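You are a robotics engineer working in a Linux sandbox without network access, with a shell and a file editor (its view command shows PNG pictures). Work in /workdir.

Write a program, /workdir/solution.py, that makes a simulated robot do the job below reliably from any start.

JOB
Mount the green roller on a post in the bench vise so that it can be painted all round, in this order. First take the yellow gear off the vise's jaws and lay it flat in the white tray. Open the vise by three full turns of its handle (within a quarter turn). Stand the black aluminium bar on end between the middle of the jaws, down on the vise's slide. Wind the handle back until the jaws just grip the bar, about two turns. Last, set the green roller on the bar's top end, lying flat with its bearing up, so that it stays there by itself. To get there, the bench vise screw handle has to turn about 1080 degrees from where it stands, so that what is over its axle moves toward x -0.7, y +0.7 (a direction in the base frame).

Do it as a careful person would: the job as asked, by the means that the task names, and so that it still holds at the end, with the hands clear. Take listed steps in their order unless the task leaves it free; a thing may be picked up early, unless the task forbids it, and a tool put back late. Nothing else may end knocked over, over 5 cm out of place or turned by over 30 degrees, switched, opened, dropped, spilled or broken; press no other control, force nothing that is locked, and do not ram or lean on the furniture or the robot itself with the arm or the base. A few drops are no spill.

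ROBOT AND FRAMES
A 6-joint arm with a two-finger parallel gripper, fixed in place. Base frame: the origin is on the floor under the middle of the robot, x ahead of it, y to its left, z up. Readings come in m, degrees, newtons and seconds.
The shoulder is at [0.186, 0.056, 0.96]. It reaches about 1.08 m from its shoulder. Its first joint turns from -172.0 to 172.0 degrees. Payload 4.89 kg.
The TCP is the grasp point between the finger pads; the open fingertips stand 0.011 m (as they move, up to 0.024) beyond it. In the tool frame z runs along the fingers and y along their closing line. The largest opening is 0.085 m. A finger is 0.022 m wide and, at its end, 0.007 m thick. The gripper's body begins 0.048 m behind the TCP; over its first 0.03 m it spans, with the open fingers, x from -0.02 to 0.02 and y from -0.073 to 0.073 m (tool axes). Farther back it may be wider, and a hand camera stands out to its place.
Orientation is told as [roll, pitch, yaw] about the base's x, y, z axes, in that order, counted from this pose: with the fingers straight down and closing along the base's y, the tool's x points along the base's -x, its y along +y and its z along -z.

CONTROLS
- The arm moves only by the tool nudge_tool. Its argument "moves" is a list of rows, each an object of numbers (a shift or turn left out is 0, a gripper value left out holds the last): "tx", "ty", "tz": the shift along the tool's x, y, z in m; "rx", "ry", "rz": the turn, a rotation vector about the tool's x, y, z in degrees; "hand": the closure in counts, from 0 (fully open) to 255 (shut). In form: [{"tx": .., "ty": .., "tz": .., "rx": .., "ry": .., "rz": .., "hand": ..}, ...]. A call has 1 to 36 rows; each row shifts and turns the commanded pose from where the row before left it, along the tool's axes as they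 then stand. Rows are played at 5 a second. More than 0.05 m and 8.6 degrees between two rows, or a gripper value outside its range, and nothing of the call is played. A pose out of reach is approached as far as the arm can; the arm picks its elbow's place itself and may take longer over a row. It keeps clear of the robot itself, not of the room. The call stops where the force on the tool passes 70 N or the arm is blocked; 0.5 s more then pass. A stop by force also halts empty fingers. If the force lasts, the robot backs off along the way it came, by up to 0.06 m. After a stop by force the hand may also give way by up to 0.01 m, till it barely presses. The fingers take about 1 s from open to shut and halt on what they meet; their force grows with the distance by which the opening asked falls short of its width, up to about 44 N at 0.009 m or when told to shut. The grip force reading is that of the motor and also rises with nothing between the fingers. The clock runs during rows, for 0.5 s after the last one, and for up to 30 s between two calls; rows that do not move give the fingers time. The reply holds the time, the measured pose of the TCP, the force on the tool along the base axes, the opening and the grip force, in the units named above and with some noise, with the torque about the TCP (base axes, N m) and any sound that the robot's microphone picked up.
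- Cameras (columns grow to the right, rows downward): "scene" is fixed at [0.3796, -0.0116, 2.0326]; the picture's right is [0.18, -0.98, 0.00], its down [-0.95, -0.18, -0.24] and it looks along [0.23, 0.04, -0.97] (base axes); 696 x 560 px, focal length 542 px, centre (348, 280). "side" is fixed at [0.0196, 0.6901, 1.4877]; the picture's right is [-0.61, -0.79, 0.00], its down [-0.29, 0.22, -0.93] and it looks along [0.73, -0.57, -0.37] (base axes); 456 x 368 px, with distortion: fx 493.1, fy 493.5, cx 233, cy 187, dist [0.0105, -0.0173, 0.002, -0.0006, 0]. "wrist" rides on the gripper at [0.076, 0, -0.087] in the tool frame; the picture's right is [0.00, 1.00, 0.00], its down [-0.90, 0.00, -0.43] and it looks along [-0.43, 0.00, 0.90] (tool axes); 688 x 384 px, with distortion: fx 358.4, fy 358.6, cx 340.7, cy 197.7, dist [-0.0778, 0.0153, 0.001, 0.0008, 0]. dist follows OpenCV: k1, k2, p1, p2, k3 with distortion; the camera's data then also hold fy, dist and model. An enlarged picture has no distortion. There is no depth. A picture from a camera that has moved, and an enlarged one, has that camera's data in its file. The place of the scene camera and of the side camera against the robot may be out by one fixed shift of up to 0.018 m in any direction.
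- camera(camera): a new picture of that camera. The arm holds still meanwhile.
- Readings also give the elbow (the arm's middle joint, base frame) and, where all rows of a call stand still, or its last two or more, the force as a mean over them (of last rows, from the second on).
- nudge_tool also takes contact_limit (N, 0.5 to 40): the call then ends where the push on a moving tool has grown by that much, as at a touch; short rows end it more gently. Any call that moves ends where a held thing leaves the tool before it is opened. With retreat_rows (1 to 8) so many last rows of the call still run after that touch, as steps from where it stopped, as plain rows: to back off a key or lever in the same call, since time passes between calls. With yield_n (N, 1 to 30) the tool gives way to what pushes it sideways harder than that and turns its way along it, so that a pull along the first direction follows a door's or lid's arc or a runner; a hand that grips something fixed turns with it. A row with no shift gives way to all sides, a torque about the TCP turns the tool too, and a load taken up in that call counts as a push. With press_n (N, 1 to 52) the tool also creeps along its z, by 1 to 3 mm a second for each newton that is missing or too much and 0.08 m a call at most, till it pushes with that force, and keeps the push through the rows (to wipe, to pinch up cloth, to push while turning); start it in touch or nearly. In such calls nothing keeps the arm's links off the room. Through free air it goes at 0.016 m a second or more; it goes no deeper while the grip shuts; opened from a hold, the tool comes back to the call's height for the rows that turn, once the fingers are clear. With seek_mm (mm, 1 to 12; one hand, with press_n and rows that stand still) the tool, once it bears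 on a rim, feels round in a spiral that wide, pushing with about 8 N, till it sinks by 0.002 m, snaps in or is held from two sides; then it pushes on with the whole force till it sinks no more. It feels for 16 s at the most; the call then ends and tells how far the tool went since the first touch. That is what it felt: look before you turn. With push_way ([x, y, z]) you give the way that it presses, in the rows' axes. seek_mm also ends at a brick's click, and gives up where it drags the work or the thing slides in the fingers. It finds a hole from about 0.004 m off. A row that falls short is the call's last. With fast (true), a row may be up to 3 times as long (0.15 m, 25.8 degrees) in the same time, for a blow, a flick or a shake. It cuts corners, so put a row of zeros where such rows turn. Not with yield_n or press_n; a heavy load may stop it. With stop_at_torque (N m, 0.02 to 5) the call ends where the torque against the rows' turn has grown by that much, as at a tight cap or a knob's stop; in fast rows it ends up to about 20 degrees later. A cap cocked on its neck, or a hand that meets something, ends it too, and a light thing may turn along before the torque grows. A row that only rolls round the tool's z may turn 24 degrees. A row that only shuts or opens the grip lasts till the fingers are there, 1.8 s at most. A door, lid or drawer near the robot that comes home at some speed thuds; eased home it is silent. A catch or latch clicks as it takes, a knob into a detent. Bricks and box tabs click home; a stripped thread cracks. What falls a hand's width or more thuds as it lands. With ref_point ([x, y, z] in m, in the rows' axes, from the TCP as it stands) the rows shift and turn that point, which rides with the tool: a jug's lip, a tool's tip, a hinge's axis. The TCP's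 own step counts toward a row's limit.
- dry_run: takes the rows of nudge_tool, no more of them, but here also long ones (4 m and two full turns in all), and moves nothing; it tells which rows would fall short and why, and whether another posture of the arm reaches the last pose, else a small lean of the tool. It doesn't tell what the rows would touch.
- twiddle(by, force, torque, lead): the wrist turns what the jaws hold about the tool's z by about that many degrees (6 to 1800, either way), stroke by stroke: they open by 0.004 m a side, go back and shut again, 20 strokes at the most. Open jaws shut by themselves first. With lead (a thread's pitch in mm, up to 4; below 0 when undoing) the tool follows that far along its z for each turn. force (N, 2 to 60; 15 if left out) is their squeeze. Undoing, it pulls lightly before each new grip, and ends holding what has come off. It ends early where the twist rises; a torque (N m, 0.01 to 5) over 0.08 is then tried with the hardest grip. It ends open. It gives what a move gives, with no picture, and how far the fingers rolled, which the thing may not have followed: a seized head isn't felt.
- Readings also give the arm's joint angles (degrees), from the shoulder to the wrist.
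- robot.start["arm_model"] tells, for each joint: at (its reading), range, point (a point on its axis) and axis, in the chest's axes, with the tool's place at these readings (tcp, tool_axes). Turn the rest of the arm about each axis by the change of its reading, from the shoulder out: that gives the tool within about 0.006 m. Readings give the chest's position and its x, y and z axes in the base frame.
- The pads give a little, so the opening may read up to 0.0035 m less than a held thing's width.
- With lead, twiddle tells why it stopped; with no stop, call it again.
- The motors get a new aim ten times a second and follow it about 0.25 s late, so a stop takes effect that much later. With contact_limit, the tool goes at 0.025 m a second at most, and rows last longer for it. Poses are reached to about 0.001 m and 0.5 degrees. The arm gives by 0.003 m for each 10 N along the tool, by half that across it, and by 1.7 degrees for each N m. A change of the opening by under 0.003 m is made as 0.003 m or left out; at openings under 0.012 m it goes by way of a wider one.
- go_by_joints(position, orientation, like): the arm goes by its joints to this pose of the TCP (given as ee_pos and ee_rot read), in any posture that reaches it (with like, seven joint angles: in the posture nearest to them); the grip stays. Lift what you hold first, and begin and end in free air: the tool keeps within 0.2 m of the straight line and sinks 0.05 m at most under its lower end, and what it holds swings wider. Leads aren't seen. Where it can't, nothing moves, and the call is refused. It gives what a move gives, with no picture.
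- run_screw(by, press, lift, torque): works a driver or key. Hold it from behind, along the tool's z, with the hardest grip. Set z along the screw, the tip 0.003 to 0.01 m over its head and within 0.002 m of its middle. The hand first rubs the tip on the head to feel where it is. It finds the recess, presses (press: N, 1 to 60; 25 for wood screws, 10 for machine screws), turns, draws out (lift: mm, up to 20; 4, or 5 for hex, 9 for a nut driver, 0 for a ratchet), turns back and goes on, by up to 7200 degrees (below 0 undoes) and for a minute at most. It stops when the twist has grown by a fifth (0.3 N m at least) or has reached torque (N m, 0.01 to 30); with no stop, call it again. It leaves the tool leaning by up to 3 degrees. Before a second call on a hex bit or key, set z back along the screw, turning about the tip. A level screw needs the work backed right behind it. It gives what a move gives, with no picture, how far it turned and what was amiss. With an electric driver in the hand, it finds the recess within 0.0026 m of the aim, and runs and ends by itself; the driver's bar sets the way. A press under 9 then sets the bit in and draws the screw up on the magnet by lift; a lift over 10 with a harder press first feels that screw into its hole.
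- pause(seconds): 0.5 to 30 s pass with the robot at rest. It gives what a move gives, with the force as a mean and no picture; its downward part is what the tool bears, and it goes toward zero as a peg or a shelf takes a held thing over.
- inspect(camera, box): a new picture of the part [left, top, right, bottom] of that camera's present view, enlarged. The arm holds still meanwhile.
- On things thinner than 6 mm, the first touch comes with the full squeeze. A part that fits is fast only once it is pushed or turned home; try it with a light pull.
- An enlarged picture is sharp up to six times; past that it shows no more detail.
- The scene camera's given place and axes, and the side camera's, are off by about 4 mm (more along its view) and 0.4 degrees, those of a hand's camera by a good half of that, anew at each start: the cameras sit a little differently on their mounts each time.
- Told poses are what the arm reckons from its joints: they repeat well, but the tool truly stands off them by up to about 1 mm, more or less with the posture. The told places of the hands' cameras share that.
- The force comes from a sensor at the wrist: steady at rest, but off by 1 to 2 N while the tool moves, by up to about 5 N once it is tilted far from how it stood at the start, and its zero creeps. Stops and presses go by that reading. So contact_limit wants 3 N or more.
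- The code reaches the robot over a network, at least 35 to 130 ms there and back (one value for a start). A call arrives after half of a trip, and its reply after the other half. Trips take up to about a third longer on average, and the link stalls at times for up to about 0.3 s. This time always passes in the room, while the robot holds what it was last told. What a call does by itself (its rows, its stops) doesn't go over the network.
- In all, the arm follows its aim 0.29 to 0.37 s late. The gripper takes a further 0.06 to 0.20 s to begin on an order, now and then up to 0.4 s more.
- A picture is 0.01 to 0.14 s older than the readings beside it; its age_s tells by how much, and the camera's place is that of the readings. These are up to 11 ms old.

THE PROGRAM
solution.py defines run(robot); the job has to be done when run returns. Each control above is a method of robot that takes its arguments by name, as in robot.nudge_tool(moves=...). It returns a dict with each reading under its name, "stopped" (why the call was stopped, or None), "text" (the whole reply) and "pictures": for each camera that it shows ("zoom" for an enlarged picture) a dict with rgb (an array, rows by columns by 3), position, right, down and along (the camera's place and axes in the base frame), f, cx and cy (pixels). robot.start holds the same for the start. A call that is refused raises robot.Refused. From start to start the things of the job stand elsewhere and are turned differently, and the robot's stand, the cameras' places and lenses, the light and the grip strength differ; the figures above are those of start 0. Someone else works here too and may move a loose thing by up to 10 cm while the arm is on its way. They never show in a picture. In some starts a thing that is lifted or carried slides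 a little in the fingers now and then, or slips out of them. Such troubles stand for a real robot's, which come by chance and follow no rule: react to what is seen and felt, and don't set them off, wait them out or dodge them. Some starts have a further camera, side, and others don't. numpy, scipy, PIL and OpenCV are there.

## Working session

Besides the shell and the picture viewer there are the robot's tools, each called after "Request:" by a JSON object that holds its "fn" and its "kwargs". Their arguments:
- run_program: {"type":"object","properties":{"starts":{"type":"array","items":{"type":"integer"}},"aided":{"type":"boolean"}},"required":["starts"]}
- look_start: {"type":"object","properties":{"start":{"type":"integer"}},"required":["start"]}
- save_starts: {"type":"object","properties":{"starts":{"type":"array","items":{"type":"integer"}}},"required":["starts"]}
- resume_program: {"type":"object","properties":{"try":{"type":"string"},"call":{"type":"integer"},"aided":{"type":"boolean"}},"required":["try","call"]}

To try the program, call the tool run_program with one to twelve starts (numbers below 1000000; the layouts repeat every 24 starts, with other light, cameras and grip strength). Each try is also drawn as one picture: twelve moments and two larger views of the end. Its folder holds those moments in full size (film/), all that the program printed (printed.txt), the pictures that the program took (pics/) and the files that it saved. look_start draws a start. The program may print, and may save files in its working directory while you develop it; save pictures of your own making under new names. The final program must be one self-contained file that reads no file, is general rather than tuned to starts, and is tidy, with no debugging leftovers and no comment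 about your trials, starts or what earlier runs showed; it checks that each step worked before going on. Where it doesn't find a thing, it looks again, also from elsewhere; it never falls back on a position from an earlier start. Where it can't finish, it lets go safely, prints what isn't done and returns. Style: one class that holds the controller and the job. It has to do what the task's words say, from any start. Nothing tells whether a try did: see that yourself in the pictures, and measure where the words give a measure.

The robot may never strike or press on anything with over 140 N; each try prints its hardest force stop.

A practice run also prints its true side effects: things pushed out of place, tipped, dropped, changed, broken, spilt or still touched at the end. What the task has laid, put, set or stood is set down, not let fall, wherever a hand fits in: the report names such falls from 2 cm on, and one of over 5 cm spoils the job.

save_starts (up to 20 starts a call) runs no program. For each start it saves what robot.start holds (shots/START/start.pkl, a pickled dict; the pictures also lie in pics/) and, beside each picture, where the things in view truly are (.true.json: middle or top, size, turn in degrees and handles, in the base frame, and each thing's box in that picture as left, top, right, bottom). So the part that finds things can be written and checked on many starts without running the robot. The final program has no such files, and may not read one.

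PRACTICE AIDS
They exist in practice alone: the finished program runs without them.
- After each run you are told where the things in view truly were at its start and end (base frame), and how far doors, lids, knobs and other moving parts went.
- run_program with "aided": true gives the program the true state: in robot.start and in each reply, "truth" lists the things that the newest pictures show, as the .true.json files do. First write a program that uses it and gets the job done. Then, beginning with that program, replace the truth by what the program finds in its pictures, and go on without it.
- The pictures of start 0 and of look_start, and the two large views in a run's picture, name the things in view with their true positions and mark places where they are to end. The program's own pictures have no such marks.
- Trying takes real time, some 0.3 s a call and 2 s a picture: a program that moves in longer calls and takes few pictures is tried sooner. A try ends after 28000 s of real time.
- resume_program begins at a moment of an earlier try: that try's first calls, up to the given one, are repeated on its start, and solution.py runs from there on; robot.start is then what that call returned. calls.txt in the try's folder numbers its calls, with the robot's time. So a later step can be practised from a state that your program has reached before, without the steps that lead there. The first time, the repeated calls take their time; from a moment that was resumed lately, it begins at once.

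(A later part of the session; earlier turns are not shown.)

Request:
{"fn": "run_program", "kwargs": {"starts": [184,185,186,187,188,189,190,191,192,193,194,195]}}

```text
start 184: the program ran to its end; ended at 275 s after 113 calls; force stops 0; side effects: none; picture: runs/061_start184/film.png
truly, at the start (base frame, m): printed gear middle [0.32, -0.55, 1.051], turned 180.0 degrees; flake tray top [0.998, -0.536, 0.889], turned 84.0 degrees; bench vise screw handle middle [0.236, -0.545, 0.927], turned to 360.0 degrees (shut -1080.0, open 5400.0); profile offcut middle [0.58, -0.571, 0.895], turned 47.0 degrees; bench vise jaws top [0.317, -0.545, 0.977], turned 180.0 degrees; printed roller middle [0.81, -0.55, 0.893], turned 180.0 degrees; bench vise jaw middle [0.344, -0.545, 0.965], slid to 0.004 (shut -0.012, open 0.06)
truly, at the end (base frame, m): printed gear middle [0.987, -0.535, 0.898], turned -130.0 degrees; flake tray top [0.998, -0.536, 0.889], turned 84.0 degrees; bench vise screw handle middle [0.233, -0.524, 0.932], turned to 691.1 degrees (shut -1080.0, open 5400.0); profile offcut middle [0.313, -0.543, 1.025], turned -89.0 degrees; bench vise jaws top [0.317, -0.545, 0.977], turned 180.0 degrees; printed roller middle [0.314, -0.543, 1.093], turned 150.0 degrees; second printed roller bearing middle [0.314, -0.543, 1.104], slid to 0.0 (shut 0.0, open 0.006); bench vise jaw middle [0.34, -0.545, 0.965], slid to 0.0077 (shut -0.012, open 0.06); green-trim printer print button middle [0.471, -0.817, 1.296], slid to -0.0 (shut 0.0, open 0.003); green-trim printer home button middle [0.498, -0.817, 1.296], slid to -0.0 (shut 0.0, open 0.003); green-trim printer unload button middle [0.525, -0.817, 1.296], slid to -0.0 (shut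 0.0, open 0.003); green-trim printer load button middle [0.552, -0.817, 1.296], slid to -0.0 (shut 0.0, open 0.003); green-trim printer heat button middle [0.579, -0.817, 1.296], slid to -0.0 (shut 0.0, open 0.003); green-trim printer print head middle [0.595, -0.784, 1.103], slid to 0.0 (shut -0.08, open 0.14); test cube middle [0.565, -0.725, 0.973], turned -170.0 degrees; green-trim printer gantry middle [0.615, -0.806, 1.1], slid to -0.0 (shut -0.09, open 0.095)
truly, parts that move: bench vise screw handle turns from -1080 (shut) to 5400 (open) degrees: 360 at the start, 360 to 1439.4 on the way, 691.1 at the end; bench vise jaw slides from -12 (shut) to 60 (open) mm: 4 at the start, 4 to 16 on the way, 7.7 at the end; green-trim printer print button slides from 0 (shut) to 3 (open) mm: -0 at the start, -0 to -0 on the way, -0 at the end; green-trim printer home button slides from 0 (shut) to 3 (open) mm: -0 at the start, -0 to -0 on the way, -0 at the end; green-trim printer unload button slides from 0 (shut) to 3 (open) mm: -0 at the start, -0 to -0 on the way, -0 at the end; green-trim printer print head slides from -80 (shut) to 140 (open) mm: 0 at the start, 0 to 0 on the way, 0 at the end; green-trim printer load button slides from 0 (shut) to 3 (open) mm: -0 at the start, -0 to -0 on the way, -0 at the end; green-trim printer heat button slides from 0 (shut) to 3 (open) mm: -0 at the start, -0 to -0 on the way, -0 at the end
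The roller is mounted on the bar.

start 185: the program ran to its end; ended at 243 s after 104 calls; force stops 0; side effects: none; picture: runs/061_start185/film.png
truly, at the start (base frame, m): printed gear middle [0.22, -0.75, 1.051], turned -180.0 degrees; flake tray top [0.83, -0.755, 0.889], turned -90.0 degrees; bench vise screw handle middle [0.137, -0.745, 0.927], turned to 360.0 degrees (shut -1080.0, open 5400.0); profile offcut middle [0.461, -0.72, 0.895], turned -6.0 degrees; bench vise jaws top [0.217, -0.745, 0.977], turned -180.0 degrees; printed roller middle [0.71, -0.75, 0.893], turned -180.0 degrees
truly, at the end (base frame, m): printed gear middle [0.817, -0.75, 0.898], turned -142.0 degrees; flake tray top [0.83, -0.755, 0.889], turned -90.0 degrees; bench vise screw handle middle [0.133, -0.721, 0.934], turned to 686.4 degrees (shut -1080.0, open 5400.0); profile offcut middle [0.213, -0.744, 1.025], turned 90.0 degrees; bench vise jaws top [0.217, -0.745, 0.977], turned -180.0 degrees; printed roller middle [0.213, -0.746, 1.093], turned 113.0 degrees; second printed roller bearing middle [0.213, -0.746, 1.104], slid to 0.0 (shut 0.0, open 0.006); bench vise jaw middle [0.241, -0.745, 0.965], slid to 0.0076 (shut -0.012, open 0.06); green-trim printer print button middle [0.371, -1.017, 1.296], slid to -0.0 (shut 0.0, open 0.003); green-trim printer home button middle [0.398, -1.017, 1.296], slid to -0.0 (shut 0.0, open 0.003); green-trim printer unload button middle [0.425, -1.017, 1.296], slid to -0.0 (shut 0.0, open 0.003); green-trim printer load button middle [0.452, -1.017, 1.296], slid to -0.0 (shut 0.0, open 0.003); green-trim printer heat button middle [0.479, -1.017, 1.296], slid to -0.0 (shut 0.0, open 0.003); green-trim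 printer print head middle [0.495, -0.984, 1.103], slid to 0.0 (shut -0.08, open 0.14); green-trim printer feed tube middle [0.593, -0.943, 1.244]; test cube middle [0.465, -0.925, 0.973], turned -170.0 degrees
truly, parts that move: bench vise screw handle turns from -1080 (shut) to 5400 (open) degrees: 360 at the start, 360 to 1439.9 on the way, 686.4 at the end; bench vise jaw slides from -12 (shut) to 60 (open) mm: 4 at the start, 4 to 16 on the way, 7.6 at the end; green-trim printer print button slides from 0 (shut) to 3 (open) mm: -0 at the start, -0 to -0 on the way, -0 at the end; green-trim printer home button slides from 0 (shut) to 3 (open) mm: -0 at the start, -0 to -0 on the way, -0 at the end; green-trim printer unload button slides from 0 (shut) to 3 (open) mm: -0 at the start, -0 to -0 on the way, -0 at the end; green-trim printer print head slides from -80 (shut) to 140 (open) mm: 0 at the start, 0 to 0 on the way, 0 at the end; green-trim printer load button slides from 0 (shut) to 3 (open) mm: -0 at the start, -0 to -0 on the way, -0 at the end; green-trim printer heat button slides from 0 (shut) to 3 (open) mm: -0 at the start, -0 to -0 on the way, -0 at the end
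The roller is mounted on the bar.

start 186: the program ran to its end; ended at 259 s after 102 calls; force stops 0; side effects: none; picture: runs/061_start186/film.png
truly, at the start (base frame, m): printed gear middle [0.37, -0.5, 1.051], turned -180.0 degrees; flake tray top [0.98, -0.505, 0.889], turned -90.0 degrees; bench vise screw handle middle [0.287, -0.495, 0.927], turned to 360.0 degrees (shut -1080.0, open 5400.0); profile offcut middle [0.62, -0.484, 0.895], turned 43.0 degrees; bench vise jaws top [0.367, -0.495, 0.977], turned -180.0 degrees; printed roller middle [0.86, -0.5, 0.893], turned -180.0 degrees; bench vise jaw middle [0.394, -0.495, 0.965], slid to 0.004 (shut -0.012, open 0.06)
truly, at the end (base frame, m): printed gear middle [0.981, -0.504, 0.898], turned -106.0 degrees; flake tray top [0.98, -0.505, 0.889], turned -90.0 degrees; bench vise screw handle middle [0.283, -0.474, 0.932], turned to 690.7 degrees (shut -1080.0, open 5400.0); profile offcut middle [0.363, -0.494, 1.025], turned -90.0 degrees; bench vise jaws top [0.367, -0.495, 0.977], turned -180.0 degrees; printed roller middle [0.363, -0.495, 1.093], turned 150.0 degrees; second printed roller bearing middle [0.363, -0.495, 1.104], slid to 0.0 (shut 0.0, open 0.006); bench vise jaw middle [0.391, -0.495, 0.965], slid to 0.0077 (shut -0.012, open 0.06); green-trim printer print button middle [0.521, -0.767, 1.296], slid to -0.0 (shut 0.0, open 0.003); green-trim printer home button middle [0.548, -0.767, 1.296], slid to -0.0 (shut 0.0, open 0.003); green-trim printer unload button middle [0.575, -0.767, 1.296], slid to -0.0 (shut 0.0, open 0.003); green-trim printer load button middle [0.602, -0.767, 1.296], slid to -0.0 (shut 0.0, open 0.003); green-trim printer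 heat button middle [0.629, -0.767, 1.296], slid to -0.0 (shut 0.0, open 0.003); green-trim printer print head middle [0.645, -0.734, 1.103], slid to 0.0 (shut -0.08, open 0.14); test cube middle [0.615, -0.675, 0.973], turned -170.0 degrees; green-trim printer power switch middle [0.426, -0.845, 0.96], turned to -12.0 degrees (shut -12.0, open 12.0)
truly, parts that move: bench vise screw handle turns from -1080 (shut) to 5400 (open) degrees: 360 at the start, 360 to 1441.4 on the way, 690.7 at the end; bench vise jaw slides from -12 (shut) to 60 (open) mm: 4 at the start, 4 to 16 on the way, 7.7 at the end; green-trim printer print button slides from 0 (shut) to 3 (open) mm: -0 at the start, -0 to -0 on the way, -0 at the end; green-trim printer home button slides from 0 (shut) to 3 (open) mm: -0 at the start, -0 to -0 on the way, -0 at the end; green-trim printer unload button slides from 0 (shut) to 3 (open) mm: -0 at the start, -0 to -0 on the way, -0 at the end; green-trim printer print head slides from -80 (shut) to 140 (open) mm: 0 at the start, 0 to 0 on the way, 0 at the end; green-trim printer load button slides from 0 (shut) to 3 (open) mm: -0 at the start, -0 to -0 on the way, -0 at the end; green-trim printer heat button slides from 0 (shut) to 3 (open) mm: -0 at the start, -0 to -0 on the way, -0 at the end
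The roller is mounted on the bar.

start 187: the program ran to its end; ended at 722 s after 301 calls; force stops 0; side effects: none; picture: runs/061_start187/film.png
truly, at the start (base frame, m): printed gear middle [0.27, -0.8, 1.051], turned 180.0 degrees; flake tray top [0.964, -0.796, 0.889], turned -65.0 degrees; bench vise screw handle middle [0.186, -0.795, 0.927], turned to 360.0 degrees (shut -1080.0, open 5400.0); profile offcut middle [0.635, -0.776, 0.895], turned -139.0 degrees; bench vise jaws top [0.267, -0.795, 0.977], turned 180.0 degrees; printed roller middle [0.76, -0.8, 0.893], turned 180.0 degrees
truly, at the end (base frame, m): printed gear middle [0.942, -0.8, 0.898], turned -143.0 degrees; flake tray top [0.943, -0.799, 0.889], turned -58.0 degrees; bench vise screw handle middle [0.183, -0.774, 0.932], turned to 691.4 degrees (shut -1080.0, open 5400.0); profile offcut middle [0.263, -0.794, 1.025], turned -90.0 degrees; printed roller middle [0.263, -0.794, 1.093], turned 135.0 degrees; second printed roller bearing middle [0.263, -0.794, 1.104], slid to 0.0 (shut 0.0, open 0.006); bench vise jaw middle [0.29, -0.795, 0.965], slid to 0.0077 (shut -0.012, open 0.06); green-trim printer print button middle [0.421, -1.067, 1.296], slid to -0.0 (shut 0.0, open 0.003); green-trim printer home button middle [0.448, -1.067, 1.296], slid to -0.0 (shut 0.0, open 0.003); green-trim printer unload button middle [0.475, -1.067, 1.296], slid to -0.0 (shut 0.0, open 0.003); green-trim printer load button middle [0.502, -1.067, 1.296], slid to -0.0 (shut 0.0, open 0.003); green-trim printer heat button middle [0.529, -1.067, 1.296], slid to -0.0 (shut 0.0, open 0.003); green-trim printer print head middle [0.545, -1.034, 1.103], slid to 0.0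 (shut -0.08, open 0.14); green-trim printer feed tube middle [0.643, -0.993, 1.244]; test cube middle [0.515, -0.975, 0.973], turned -170.0 degrees
truly, parts that move: bench vise screw handle turns from -1080 (shut) to 5400 (open) degrees: 360 at the start, 360 to 1438.8 on the way, 691.4 at the end; bench vise jaw slides from -12 (shut) to 60 (open) mm: 4 at the start, 4 to 16 on the way, 7.7 at the end; green-trim printer print button slides from 0 (shut) to 3 (open) mm: -0 at the start, -0 to -0 on the way, -0 at the end; green-trim printer home button slides from 0 (shut) to 3 (open) mm: -0 at the start, -0 to -0 on the way, -0 at the end; green-trim printer print head slides from -80 (shut) to 140 (open) mm: 0 at the start, 0 to 0 on the way, 0 at the end; green-trim printer unload button slides from 0 (shut) to 3 (open) mm: -0 at the start, -0 to -0 on the way, -0 at the end; green-trim printer load button slides from 0 (shut) to 3 (open) mm: -0 at the start, -0 to -0 on the way, -0 at the end; green-trim printer bed slides from -20 (shut) to 120 (open) mm: -0 at the start, -0 to -0 on the way, -0 at the end
The roller is mounted on the bar.

start 188: the program ran to its end; ended at 256 s after 102 calls; force stops 0; side effects: none; picture: runs/061_start188/film.png
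truly, at the start (base frame, m): printed gear middle [0.42, -0.45, 1.051], turned -180.0 degrees; flake tray top [1.048, -0.438, 0.889], turned -97.0 degrees; bench vise screw handle middle [0.337, -0.445, 0.927], turned to 360.0 degrees (shut -1080.0, open 5400.0); profile offcut middle [0.76, -0.425, 0.895], turned 42.0 degrees; bench vise jaws top [0.417, -0.445, 0.977], turned -180.0 degrees; printed roller middle [0.91, -0.45, 0.893], turned -180.0 degrees; bench vise jaw middle [0.444, -0.445, 0.965], slid to 0.004 (shut -0.012, open 0.06)
truly, at the end (base frame, m): printed gear middle [1.035, -0.437, 0.898], turned -76.0 degrees; flake tray top [1.048, -0.438, 0.889], turned -97.0 degrees; bench vise screw handle middle [0.333, -0.424, 0.932], turned to 690.6 degrees (shut -1080.0, open 5400.0); profile offcut middle [0.413, -0.445, 1.025], turned 90.0 degrees; bench vise jaws top [0.417, -0.445, 0.977], turned -180.0 degrees; printed roller middle [0.413, -0.444, 1.093], turned 142.0 degrees; second printed roller bearing middle [0.413, -0.444, 1.104], slid to 0.0 (shut 0.0, open 0.006); bench vise jaw middle [0.441, -0.445, 0.965], slid to 0.0077 (shut -0.012, open 0.06); green-trim printer print button middle [0.571, -0.717, 1.296], slid to -0.0 (shut 0.0, open 0.003); green-trim printer home button middle [0.598, -0.717, 1.296], slid to -0.0 (shut 0.0, open 0.003); green-trim printer unload button middle [0.625, -0.717, 1.296], slid to -0.0 (shut 0.0, open 0.003); green-trim printer load button middle [0.652, -0.717, 1.296], slid to -0.0 (shut 0.0, open 0.003); green-trim printer heat button middle [0.679, -0.717, 1.296], slid to -0.0 (shut 0.0, open 0.003); green-trim printer print head middle [0.695, -0.684, 1.103], slid to 0.0 (shut -0.08, open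 0.14); test cube middle [0.665, -0.625, 0.973], turned -170.0 degrees; green-trim printer gantry middle [0.716, -0.706, 1.1], slid to -0.0 (shut -0.09, open 0.095)
truly, parts that move: bench vise screw handle turns from -1080 (shut) to 5400 (open) degrees: 360 at the start, 360 to 1439.2 on the way, 690.6 at the end; bench vise jaw slides from -12 (shut) to 60 (open) mm: 4 at the start, 4 to 16 on the way, 7.7 at the end; green-trim printer print button slides from 0 (shut) to 3 (open) mm: -0 at the start, -0 to -0 on the way, -0 at the end; green-trim printer home button slides from 0 (shut) to 3 (open) mm: -0 at the start, -0 to -0 on the way, -0 at the end; green-trim printer unload button slides from 0 (shut) to 3 (open) mm: -0 at the start, -0 to -0 on the way, -0 at the end; green-trim printer print head slides from -80 (shut) to 140 (open) mm: 0 at the start, 0 to 0 on the way, 0 at the end; green-trim printer load button slides from 0 (shut) to 3 (open) mm: -0 at the start, -0 to -0 on the way, -0 at the end; green-trim printer heat button slides from 0 (shut) to 3 (open) mm: -0 at the start, -0 to -0 on the way, -0 at the end
The roller is mounted on the bar.

start 189: the program ran to its end; ended at 256 s after 109 calls; force stops 0; side effects: none; picture: runs/061_start189/film.png
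truly, at the start (base frame, m): printed gear middle [0.32, -0.55, 1.051], turned 180.0 degrees; flake tray top [0.92, -0.547, 0.889], turned -13.0 degrees; bench vise screw handle middle [0.236, -0.545, 0.927], turned to 360.0 degrees (shut -1080.0, open 5400.0); profile offcut middle [0.569, -0.522, 0.895], turned 148.0 degrees; bench vise jaws top [0.317, -0.545, 0.977], turned 180.0 degrees; printed roller middle [0.81, -0.55, 0.893], turned 180.0 degrees
truly, at the end (base frame, m): printed gear middle [0.918, -0.547, 0.898], turned 132.0 degrees; flake tray top [0.92, -0.547, 0.889], turned -13.0 degrees; bench vise screw handle middle [0.233, -0.524, 0.932], turned to 691.3 degrees (shut -1080.0, open 5400.0); profile offcut middle [0.313, -0.545, 1.025], turned 90.0 degrees; bench vise jaws top [0.317, -0.545, 0.977], turned 180.0 degrees; printed roller middle [0.314, -0.544, 1.093], turned 135.0 degrees; second printed roller bearing middle [0.314, -0.545, 1.104], slid to 0.0 (shut 0.0, open 0.006); bench vise jaw middle [0.34, -0.545, 0.965], slid to 0.0077 (shut -0.012, open 0.06); green-trim printer print button middle [0.471, -0.817, 1.296], slid to -0.0 (shut 0.0, open 0.003); green-trim printer home button middle [0.498, -0.817, 1.296], slid to -0.0 (shut 0.0, open 0.003); green-trim printer unload button middle [0.525, -0.817, 1.296], slid to -0.0 (shut 0.0, open 0.003); green-trim printer load button middle [0.552, -0.817, 1.296], slid to -0.0 (shut 0.0, open 0.003); green-trim printer heat button middle [0.579, -0.817, 1.296], slid to -0.0 (shut 0.0, open 0.003); green-trim printer print head middle [0.595, -0.784, 1.103], slid to 0.0 (shut -0.08, open 0.14); test cube middle [0.565, -0.725, 0.973], turned -170.0 degrees; green-trim printer gantry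 middle [0.615, -0.806, 1.1], slid to -0.0 (shut -0.09, open 0.095)
truly, parts that move: bench vise screw handle turns from -1080 (shut) to 5400 (open) degrees: 360 at the start, 360 to 1440.3 on the way, 691.3 at the end; bench vise jaw slides from -12 (shut) to 60 (open) mm: 4 at the start, 4 to 16 on the way, 7.7 at the end; green-trim printer print button slides from 0 (shut) to 3 (open) mm: -0 at the start, -0 to -0 on the way, -0 at the end; green-trim printer home button slides from 0 (shut) to 3 (open) mm: -0 at the start, -0 to -0 on the way, -0 at the end; green-trim printer unload button slides from 0 (shut) to 3 (open) mm: -0 at the start, -0 to -0 on the way, -0 at the end; green-trim printer print head slides from -80 (shut) to 140 (open) mm: 0 at the start, 0 to 0 on the way, 0 at the end; green-trim printer load button slides from 0 (shut) to 3 (open) mm: -0 at the start, -0 to -0 on the way, -0 at the end; green-trim printer heat button slides from 0 (shut) to 3 (open) mm: -0 at the start, -0 to -0 on the way, -0 at the end
The roller is mounted on the bar.

start 190: the program ran to its end; ended at 256 s after 101 calls; force stops 0; side effects: none; picture: runs/061_start190/film.png
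truly, at the start (base frame, m): printed gear middle [0.42, -0.45, 1.051], turned 180.0 degrees; flake tray top [1.03, -0.455, 0.889], turned -90.0 degrees; bench vise screw handle middle [0.336, -0.445, 0.927], turned to 360.0 degrees (shut -1080.0, open 5400.0); profile offcut middle [0.767, -0.476, 0.895], turned 16.0 degrees; bench vise jaws top [0.417, -0.445, 0.977], turned 180.0 degrees; printed roller middle [0.91, -0.45, 0.893], turned 180.0 degrees; bench vise jaw middle [0.444, -0.445, 0.965], slid to 0.004 (shut -0.012, open 0.06)
truly, at the end (base frame, m): printed gear middle [1.015, -0.446, 0.898], turned 97.0 degrees; flake tray top [1.03, -0.455, 0.889], turned -90.0 degrees; bench vise screw handle middle [0.333, -0.424, 0.932], turned to 690.8 degrees (shut -1080.0, open 5400.0); profile offcut middle [0.413, -0.444, 1.025], turned -90.0 degrees; bench vise jaws top [0.417, -0.445, 0.977], turned 180.0 degrees; printed roller middle [0.413, -0.444, 1.093], turned 157.0 degrees; second printed roller bearing middle [0.413, -0.444, 1.104], slid to 0.0 (shut 0.0, open 0.006); bench vise jaw middle [0.44, -0.445, 0.965], slid to 0.0077 (shut -0.012, open 0.06); green-trim printer print button middle [0.571, -0.717, 1.296], slid to -0.0 (shut 0.0, open 0.003); green-trim printer home button middle [0.598, -0.717, 1.296], slid to -0.0 (shut 0.0, open 0.003); green-trim printer unload button middle [0.625, -0.717, 1.296], slid to -0.0 (shut 0.0, open 0.003); green-trim printer load button middle [0.652, -0.717, 1.296], slid to -0.0 (shut 0.0, open 0.003); green-trim printer heat button middle [0.679, -0.717, 1.296], slid to -0.0 (shut 0.0, open 0.003); green-trim printer print head middle [0.695, -0.684, 1.103], slid to 0.0 (shut -0.08, open 0.14);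 test cube middle [0.665, -0.625, 0.973], turned -170.0 degrees; green-trim printer gantry middle [0.715, -0.706, 1.1], slid to -0.0 (shut -0.09, open 0.095)
truly, parts that move: bench vise screw handle turns from -1080 (shut) to 5400 (open) degrees: 360 at the start, 360 to 1439.6 on the way, 690.8 at the end; bench vise jaw slides from -12 (shut) to 60 (open) mm: 4 at the start, 4 to 16 on the way, 7.7 at the end; green-trim printer print button slides from 0 (shut) to 3 (open) mm: -0 at the start, -0 to -0 on the way, -0 at the end; green-trim printer home button slides from 0 (shut) to 3 (open) mm: -0 at the start, -0 to -0 on the way, -0 at the end; green-trim printer unload button slides from 0 (shut) to 3 (open) mm: -0 at the start, -0 to -0 on the way, -0 at the end; green-trim printer print head slides from -80 (shut) to 140 (open) mm: 0 at the start, 0 to 0 on the way, 0 at the end; green-trim printer load button slides from 0 (shut) to 3 (open) mm: -0 at the start, -0 to -0 on the way, -0 at the end; green-trim printer heat button slides from 0 (shut) to 3 (open) mm: -0 at the start, -0 to -0 on the way, -0 at the end
The roller is mounted on the bar.

start 191: the program ran to its end; ended at 260 s after 102 calls; force stops 0; side effects: none; picture: runs/061_start191/film.png
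truly, at the start (base frame, m): printed gear middle [0.37, -0.5, 1.051], turned -180.0 degrees; flake tray top [0.98, -0.505, 0.889], turned -90.0 degrees; bench vise screw handle middle [0.287, -0.495, 0.927], turned to 360.0 degrees (shut -1080.0, open 5400.0); profile offcut middle [0.645, -0.533, 0.895], turned 8.0 degrees; printed roller middle [0.86, -0.5, 0.893], turned -180.0 degrees; bench vise jaw middle [0.394, -0.495, 0.965], slid to 0.004 (shut -0.012, open 0.06)
truly, at the end (base frame, m): printed gear middle [0.981, -0.505, 0.898], turned -136.0 degrees; flake tray top [0.98, -0.505, 0.889], turned -90.0 degrees; bench vise screw handle middle [0.283, -0.474, 0.932], turned to 690.2 degrees (shut -1080.0, open 5400.0); profile offcut middle [0.363, -0.495, 1.025], turned 90.0 degrees; printed roller middle [0.364, -0.495, 1.093], turned 150.0 degrees; second printed roller bearing middle [0.364, -0.495, 1.104], slid to 0.0 (shut 0.0, open 0.006); bench vise jaw middle [0.391, -0.495, 0.965], slid to 0.0077 (shut -0.012, open 0.06); green-trim printer print button middle [0.521, -0.767, 1.296], slid to -0.0 (shut 0.0, open 0.003); green-trim printer home button middle [0.548, -0.767, 1.296], slid to -0.0 (shut 0.0, open 0.003); green-trim printer unload button middle [0.575, -0.767, 1.296], slid to -0.0 (shut 0.0, open 0.003); green-trim printer load button middle [0.602, -0.767, 1.296], slid to -0.0 (shut 0.0, open 0.003); green-trim printer heat button middle [0.629, -0.767, 1.296], slid to -0.0 (shut 0.0, open 0.003); green-trim printer print head middle [0.645, -0.734, 1.103], slid to 0.0 (shut -0.08, open 0.14); test cube middle [0.615, -0.675, 0.973], turned -170.0 degrees; green-trim printer gantry middle [0.666, -0.756, 1.1], slid to -0.0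 (shut -0.09, open 0.095); green-trim printer power switch middle [0.426, -0.845, 0.96], turned to -12.0 degrees (shut -12.0, open 12.0)
truly, parts that move: bench vise screw handle turns from -1080 (shut) to 5400 (open) degrees: 360 at the start, 360 to 1440.5 on the way, 690.2 at the end; bench vise jaw slides from -12 (shut) to 60 (open) mm: 4 at the start, 4 to 16 on the way, 7.7 at the end; green-trim printer print button slides from 0 (shut) to 3 (open) mm: -0 at the start, -0 to -0 on the way, -0 at the end; green-trim printer home button slides from 0 (shut) to 3 (open) mm: -0 at the start, -0 to -0 on the way, -0 at the end; green-trim printer unload button slides from 0 (shut) to 3 (open) mm: -0 at the start, -0 to -0 on the way, -0 at the end; green-trim printer print head slides from -80 (shut) to 140 (open) mm: 0 at the start, 0 to 0 on the way, 0 at the end; green-trim printer load button slides from 0 (shut) to 3 (open) mm: -0 at the start, -0 to -0 on the way, -0 at the end; green-trim printer heat button slides from 0 (shut) to 3 (open) mm: -0 at the start, -0 to -0 on the way, -0 at the end
The roller is mounted on the bar.

start 192: the program ran to its end; ended at 276 s after 122 calls; force stops 0; side effects: none; picture: runs/061_start192/film.png
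truly, at the start (base frame, m): printed gear middle [0.615, -0.092, 1.051], turned -135.0 degrees; flake tray top [1.05, 0.336, 0.889], turned -45.0 degrees; bench vise screw handle middle [0.553, -0.147, 0.927], turned to 360.0 degrees (shut -1080.0, open 5400.0); profile offcut middle [0.867, 0.181, 0.895], turned -162.0 degrees; bench vise jaws top [0.61, -0.09, 0.977], turned -135.0 degrees; printed roller middle [0.962, 0.255, 0.893], turned -135.0 degrees; bench vise jaw middle [0.629, -0.071, 0.965], slid to 0.004 (shut -0.012, open 0.06)
truly, at the end (base frame, m): printed gear middle [1.035, 0.333, 0.898], turned -142.0 degrees; flake tray top [1.05, 0.336, 0.889], turned -45.0 degrees; bench vise screw handle middle [0.535, -0.135, 0.932], turned to 691.2 degrees (shut -1080.0, open 5400.0); profile offcut middle [0.606, -0.093, 1.025], turned -45.0 degrees; bench vise jaws top [0.61, -0.09, 0.977], turned -135.0 degrees; printed roller middle [0.607, -0.093, 1.093], turned 165.0 degrees; second printed roller bearing middle [0.606, -0.093, 1.104], slid to 0.0 (shut 0.0, open 0.006); green-trim printer print button middle [0.911, -0.174, 1.296], slid to -0.0 (shut 0.0, open 0.003); bench vise jaw middle [0.626, -0.074, 0.965], slid to 0.0077 (shut -0.012, open 0.06); green-trim printer home button middle [0.93, -0.154, 1.296], slid to -0.0 (shut 0.0, open 0.003); green-trim printer unload button middle [0.949, -0.135, 1.296], slid to -0.0 (shut 0.0, open 0.003); green-trim printer load button middle [0.968, -0.116, 1.296], slid to -0.0 (shut 0.0, open 0.003); green-trim printer heat button middle [0.987, -0.097, 1.296], slid to -0.0 (shut 0.0, open 0.003); green-trim printer print head middle [0.975, -0.063, 1.103], slid to 0.0 (shut -0.08, open 0.14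)
truly, parts that move: bench vise screw handle turns from -1080 (shut) to 5400 (open) degrees: 360 at the start, 360 to 1438.6 on the way, 691.2 at the end; bench vise jaw slides from -12 (shut) to 60 (open) mm: 4 at the start, 4 to 16 on the way, 7.7 at the end; green-trim printer print button slides from 0 (shut) to 3 (open) mm: -0 at the start, -0 to -0 on the way, -0 at the end; green-trim printer home button slides from 0 (shut) to 3 (open) mm: -0 at the start, -0 to -0 on the way, -0 at the end; green-trim printer unload button slides from 0 (shut) to 3 (open) mm: -0 at the start, -0 to -0 on the way, -0 at the end; green-trim printer print head slides from -80 (shut) to 140 (open) mm: 0 at the start, 0 to 0 on the way, 0 at the end; green-trim printer load button slides from 0 (shut) to 3 (open) mm: -0 at the start, -0 to -0 on the way, -0 at the end; green-trim printer heat button slides from 0 (shut) to 3 (open) mm: -0 at the start, -0 to -0 on the way, -0 at the end
The roller is mounted on the bar.

start 193: the program ran to its end; ended at 312 s after 137 calls; force stops 0; side effects: none; picture: runs/061_start193/film.png
truly, at the start (base frame, m): printed gear middle [0.32, -0.6, 1.051], turned 180.0 degrees; flake tray top [0.93, -0.605, 0.889], turned -90.0 degrees; bench vise screw handle middle [0.236, -0.595, 0.927], turned to 360.0 degrees (shut -1080.0, open 5400.0); profile offcut middle [0.587, -0.613, 0.895], turned 138.0 degrees; bench vise jaws top [0.317, -0.595, 0.977], turned 180.0 degrees; printed roller middle [0.81, -0.6, 0.893], turned 180.0 degrees
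truly, at the end (base frame, m): printed gear middle [0.931, -0.607, 0.898], turned -136.0 degrees; flake tray top [0.93, -0.605, 0.889], turned -90.0 degrees; bench vise screw handle middle [0.233, -0.571, 0.934], turned to 685.6 degrees (shut -1080.0, open 5400.0); profile offcut middle [0.313, -0.595, 1.025], turned -90.0 degrees; bench vise jaws top [0.317, -0.595, 0.977], turned 180.0 degrees; printed roller middle [0.312, -0.594, 1.093], turned 135.0 degrees; second printed roller bearing middle [0.312, -0.594, 1.104], slid to 0.0 (shut 0.0, open 0.006); bench vise jaw middle [0.34, -0.595, 0.965], slid to 0.0076 (shut -0.012, open 0.06); green-trim printer print button middle [0.471, -0.867, 1.296], slid to -0.0 (shut 0.0, open 0.003); green-trim printer home button middle [0.498, -0.867, 1.296], slid to -0.0 (shut 0.0, open 0.003); green-trim printer print head middle [0.595, -0.834, 1.103], slid to 0.0 (shut -0.08, open 0.14); test cube middle [0.565, -0.775, 0.973], turned -170.0 degrees; green-trim printer gantry middle [0.615, -0.856, 1.1], slid to -0.0 (shut -0.09, open 0.095); green-trim printer power switch middle [0.376, -0.945, 0.96], turned to -12.0 degrees (shut -12.0, open 12.0); green-trim printer bed middle [0.565, -0.805, 0.954], slid to -0.0 (shut -0.02, open 0.12); green-trim printer feed tube middle [0.693, -0.793, 1.244]
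truly, parts that move: bench vise screw handle turns from -1080 (shut) to 5400 (open) degrees: 360 at the start, 360 to 1439.9 on the way, 685.6 at the end; bench vise jaw slides from -12 (shut) to 60 (open) mm: 4 at the start, 4 to 16 on the way, 7.6 at the end; green-trim printer print button slides from 0 (shut) to 3 (open) mm: -0 at the start, -0 to -0 on the way, -0 at the end; green-trim printer home button slides from 0 (shut) to 3 (open) mm: -0 at the start, -0 to -0 on the way, -0 at the end; green-trim printer print head slides from -80 (shut) to 140 (open) mm: 0 at the start, 0 to 0 on the way, 0 at the end; green-trim printer gantry slides from -90 (shut) to 95 (open) mm: -0 at the start, -0 to -0 on the way, -0 at the end; green-trim printer bed slides from -20 (shut) to 120 (open) mm: -0 at the start, -0 to -0 on the way, -0 at the end; green-trim printer power switch turns from -12 (shut) to 12 (open) degrees: -12 at the start, -12 to -12 on the way, -12 at the end
The roller is mounted on the bar.

start 194: the program ran to its end; ended at 268 s after 124 calls; force stops 0; side effects: none; picture: runs/061_start194/film.png
truly, at the start (base frame, m): printed gear middle [0.65, 0.02, 1.051], turned -90.0 degrees; flake tray top [0.648, 0.714, 0.889], turned 148.0 degrees; bench vise screw handle middle [0.645, -0.064, 0.927], turned to 360.0 degrees (shut -1080.0, open 5400.0); profile offcut middle [0.648, 0.325, 0.895], turned 77.0 degrees; printed roller middle [0.65, 0.51, 0.893], turned -90.0 degrees
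truly, at the end (base frame, m): printed gear middle [0.648, 0.713, 0.898], turned -38.0 degrees; flake tray top [0.648, 0.714, 0.889], turned 148.0 degrees; bench vise screw handle middle [0.624, -0.067, 0.932], turned to 691.2 degrees (shut -1080.0, open 5400.0); profile offcut middle [0.643, 0.013, 1.025], turned -180.0 degrees; printed roller middle [0.643, 0.013, 1.093], turned -128.0 degrees; second printed roller bearing middle [0.643, 0.013, 1.104], slid to 0.0 (shut 0.0, open 0.006); green-trim printer print button middle [0.917, 0.171, 1.296], slid to -0.0 (shut 0.0, open 0.003); bench vise jaw middle [0.645, 0.04, 0.965], slid to 0.0077 (shut -0.012, open 0.06); green-trim printer home button middle [0.917, 0.198, 1.296], slid to -0.0 (shut 0.0, open 0.003); green-trim printer unload button middle [0.917, 0.225, 1.296], slid to -0.0 (shut 0.0, open 0.003); green-trim printer load button middle [0.917, 0.252, 1.296], slid to -0.0 (shut 0.0, open 0.003); green-trim printer heat button middle [0.917, 0.279, 1.296], slid to -0.0 (shut 0.0, open 0.003); green-trim printer print head middle [0.884, 0.295, 1.103], slid to 0.0 (shut -0.08, open 0.14); green-trim printer feed tube middle [0.843, 0.393, 1.244]; green-trim printer gantry middle [0.906, 0.315, 1.1], slid to -0.0 (shut -0.09, open 0.095); test cube middle [0.825, 0.265, 0.973], turned -80.0 degrees
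truly, parts that move: bench vise screw handle turns from -1080 (shut) to 5400 (open) degrees: 360 at the start, 360 to 1438 on the way, 691.2 at the end; bench vise jaw slides from -12 (shut) to 60 (open) mm: 4 at the start, 4 to 16 on the way, 7.7 at the end; green-trim printer print button slides from 0 (shut) to 3 (open) mm: -0 at the start, -0 to -0 on the way, -0 at the end; green-trim printer home button slides from 0 (shut) to 3 (open) mm: -0 at the start, -0 to -0 on the way, -0 at the end; green-trim printer unload button slides from 0 (shut) to 3 (open) mm: -0 at the start, -0 to -0 on the way, -0 at the end; green-trim printer print head slides from -80 (shut) to 140 (open) mm: 0 at the start, 0 to 0 on the way, 0 at the end; green-trim printer load button slides from 0 (shut) to 3 (open) mm: -0 at the start, -0 to -0 on the way, -0 at the end; green-trim printer heat button slides from 0 (shut) to 3 (open) mm: -0 at the start, -0 to -0 on the way, -0 at the end
The roller is mounted on the bar.

start 195: the program ran to its end; ended at 270 s after 110 calls; force stops 0; side effects: none; picture: runs/061_start195/film.png
truly, at the start (base frame, m): printed gear middle [0.55, 0.32, 1.051], turned -90.0 degrees; flake tray top [0.542, 0.944, 0.889], turned -9.0 degrees; bench vise screw handle middle [0.545, 0.236, 0.927], turned to 360.0 degrees (shut -1080.0, open 5400.0); profile offcut middle [0.556, 0.611, 0.895], turned -74.0 degrees; bench vise jaws top [0.545, 0.317, 0.977], turned -90.0 degrees; printed roller middle [0.55, 0.81, 0.893], turned -90.0 degrees
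truly, at the end (base frame, m): printed gear middle [0.543, 0.943, 0.898], turned 22.0 degrees; flake tray top [0.542, 0.944, 0.889], turned -9.0 degrees; bench vise screw handle middle [0.524, 0.233, 0.932], turned to 690.4 degrees (shut -1080.0, open 5400.0); profile offcut middle [0.545, 0.313, 1.025], turned -180.0 degrees; printed roller middle [0.544, 0.314, 1.093], turned 165.0 degrees; second printed roller bearing middle [0.544, 0.314, 1.104], slid to 0.0 (shut 0.0, open 0.006); green-trim printer print button middle [0.817, 0.471, 1.296], slid to -0.0 (shut 0.0, open 0.003); bench vise jaw middle [0.545, 0.34, 0.965], slid to 0.0077 (shut -0.012, open 0.06); green-trim printer home button middle [0.817, 0.498, 1.296], slid to -0.0 (shut 0.0, open 0.003); green-trim printer unload button middle [0.817, 0.525, 1.296], slid to -0.0 (shut 0.0, open 0.003); green-trim printer load button middle [0.817, 0.552, 1.296], slid to -0.0 (shut 0.0, open 0.003); green-trim printer heat button middle [0.817, 0.579, 1.296], slid to -0.0 (shut 0.0, open 0.003); green-trim printer print head middle [0.784, 0.595, 1.103], slid to 0.0 (shut -0.08, open 0.14); green-trim printer feed tube middle [0.743, 0.693, 1.244]; green-trim printer gantry middle [0.806, 0.615, 1.1], slid to -0.0 (shut -0.09, open 0.095); test cube middle [0.725, 0.565, 0.973], turned -80.0 degrees
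truly, parts that move: bench vise screw handle turns from -1080 (shut) to 5400 (open) degrees: 360 at the start, 360 to 1438.7 on the way, 690.4 at the end; bench vise jaw slides from -12 (shut) to 60 (open) mm: 4 at the start, 4 to 16 on the way, 7.7 at the end; green-trim printer print button slides from 0 (shut) to 3 (open) mm: -0 at the start, -0 to -0 on the way, -0 at the end; green-trim printer home button slides from 0 (shut) to 3 (open) mm: -0 at the start, -0 to -0 on the way, -0 at the end; green-trim printer unload button slides from 0 (shut) to 3 (open) mm: -0 at the start, -0 to -0 on the way, -0 at the end; green-trim printer print head slides from -80 (shut) to 140 (open) mm: 0 at the start, 0 to 0 on the way, 0 at the end; green-trim printer load button slides from 0 (shut) to 3 (open) mm: -0 at the start, -0 to -0 on the way, -0 at the end; green-trim printer heat button slides from 0 (shut) to 3 (open) mm: -0 at the start, -0 to -0 on the way, -0 at the end
The roller is mounted on the bar.
```

```bash
cd /workdir; cmp solution.py runs/061_start187/solution.py && echo "same file as tried"; tail -4 solution.py; grep -c "^class " solution.py; for d in runs/061_start*; do echo "$d pauses: $(grep -c pause $d/calls.txt) dry_runs: $(grep -c dry_run $d/calls.txt)"; done; grep -n "pause" solution.py; grep -H pause runs/061_*/calls.txt
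```

```text
same file as tried


def run(robot):
    ViseJob(robot).run()
1
runs/061_start184 pauses: 0 dry_runs: 0
runs/061_start185 pauses: 0 dry_runs: 0
runs/061_start186 pauses: 0 dry_runs: 0
runs/061_start187 pauses: 0 dry_runs: 0
runs/061_start188 pauses: 0 dry_runs: 0
runs/061_start189 pauses: 0 dry_runs: 0
runs/061_start190 pauses: 0 dry_runs: 0
runs/061_start191 pauses: 0 dry_runs: 0
runs/061_start192 pauses: 1 dry_runs: 0
runs/061_start193 pauses: 0 dry_runs: 0
runs/061_start194 pauses: 0 dry_runs: 0
runs/061_start195 pauses: 0 dry_runs: 0
1297:        self.reading = self.robot.pause(seconds=1.5)
runs/061_start192/calls.txt:52 125.1 s pause
```

View /workdir/runs/061_start187/film.png

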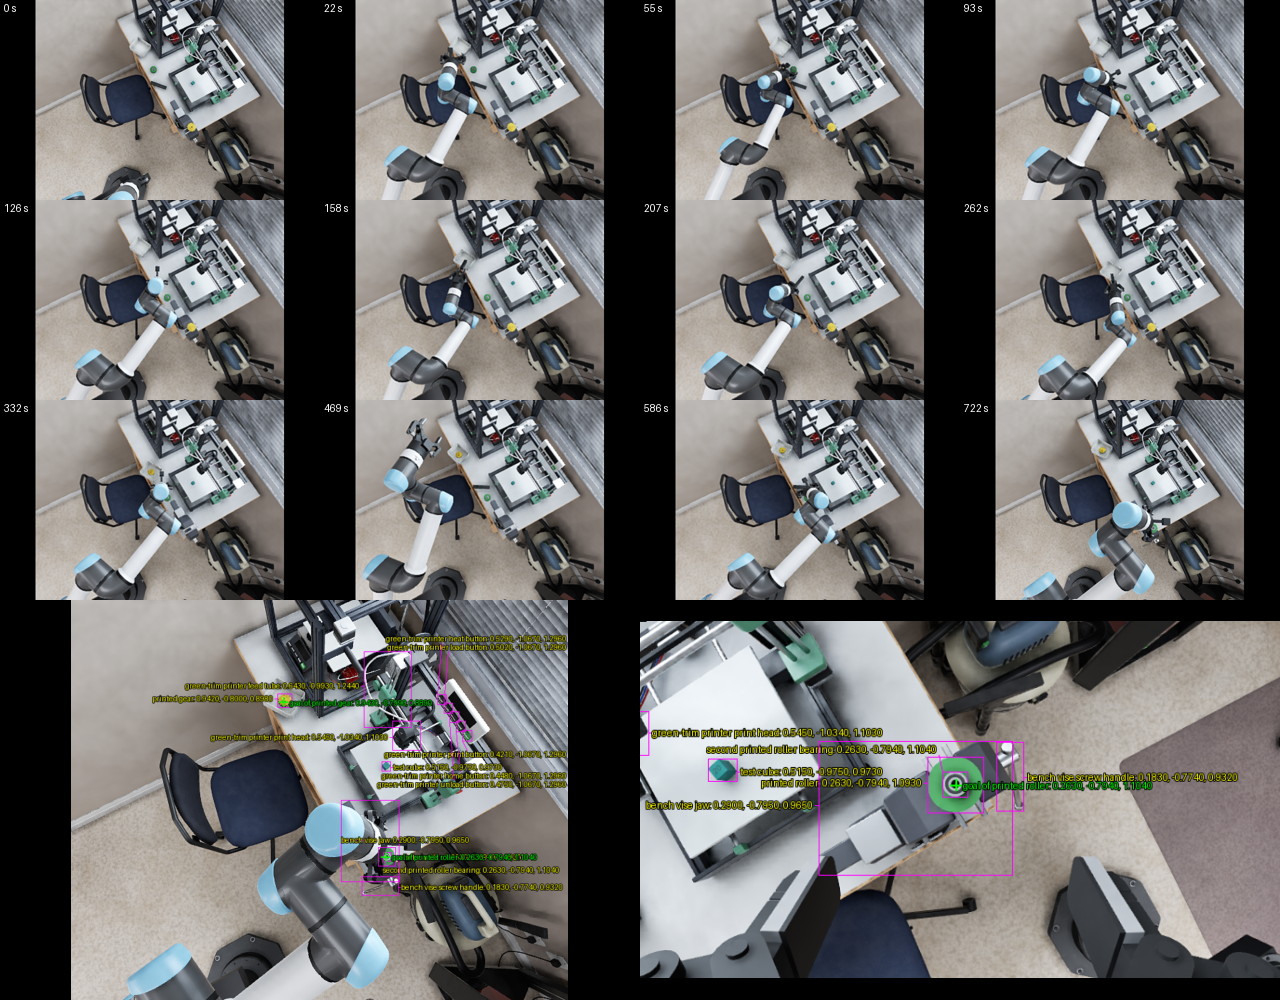

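```bash
cd /workdir && sed -n 38,60p runs/061_start192/calls.txt | tr '\n' ';'; echo; python3 - <<'E'
import glob,re,numpy as np
from PIL import Image
calls=[l.split() for l in open('runs/061_start192/calls.txt')]
n=sum(1 for c in calls if c[-1]=='camera' and int(c[0])<52)
fs=sorted(f for f in glob.glob('runs/061_start192/pics/*.png') if not f.split('/')[-1].startswith('000'))
print(n,[f.split('/')[-1] for f in fs[n-2:n+2]])
ims=[Image.open(f).convert('RGB').resize((516,288)) for f in fs[n-2:n+2]]
Image.fromarray(np.vstack([np.hstack(ims[:2]),np.hstack(ims[2:])])).save('v/slip192.png')
E
```

```text
38 98.9 s nudge_tool;39 100.2 s nudge_tool;40 102.5 s nudge_tool;41 106.1 s nudge_tool;42 106.2 s camera;43 110.2 s nudge_tool;44 110.2 s camera;45 112.5 s nudge_tool;46 115.0 s nudge_tool;47 115.1 s camera;48 117.5 s nudge_tool;49 119.2 s nudge_tool;50 120.3 s nudge_tool;51 123.0 s nudge_tool;52 125.1 s pause;53 126.8 s nudge_tool;54 129.1 s nudge_tool;55 130.9 s nudge_tool;56 131.0 s camera;57 133.2 s nudge_tool;58 139.5 s nudge_tool;59 139.6 s camera;60 141.5 s nudge_tool;
15 ['059_wrist.png', '063_wrist.png', '074_wrist.png', '078_wrist.png']
```

View /workdir/v/slip192.png

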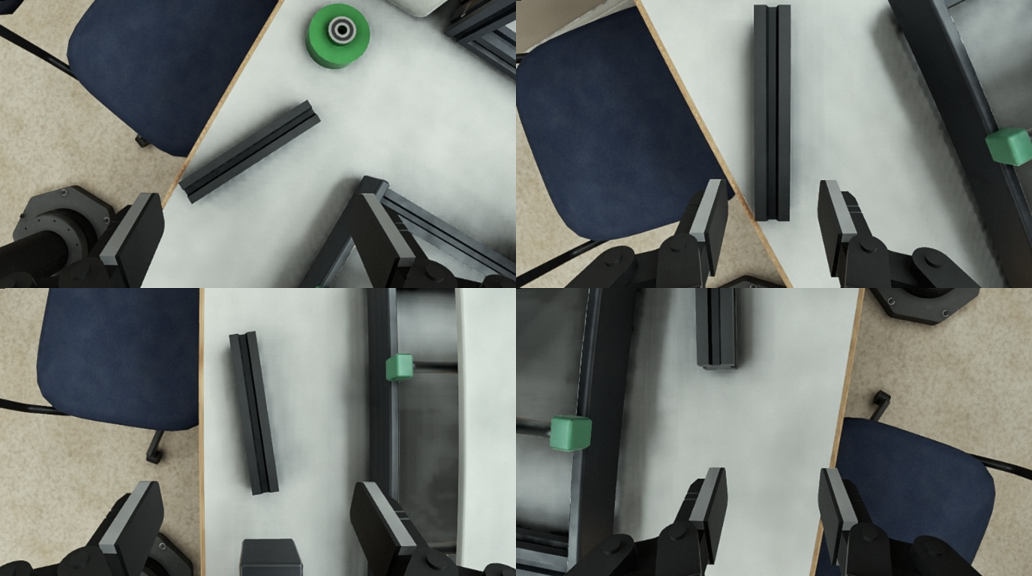

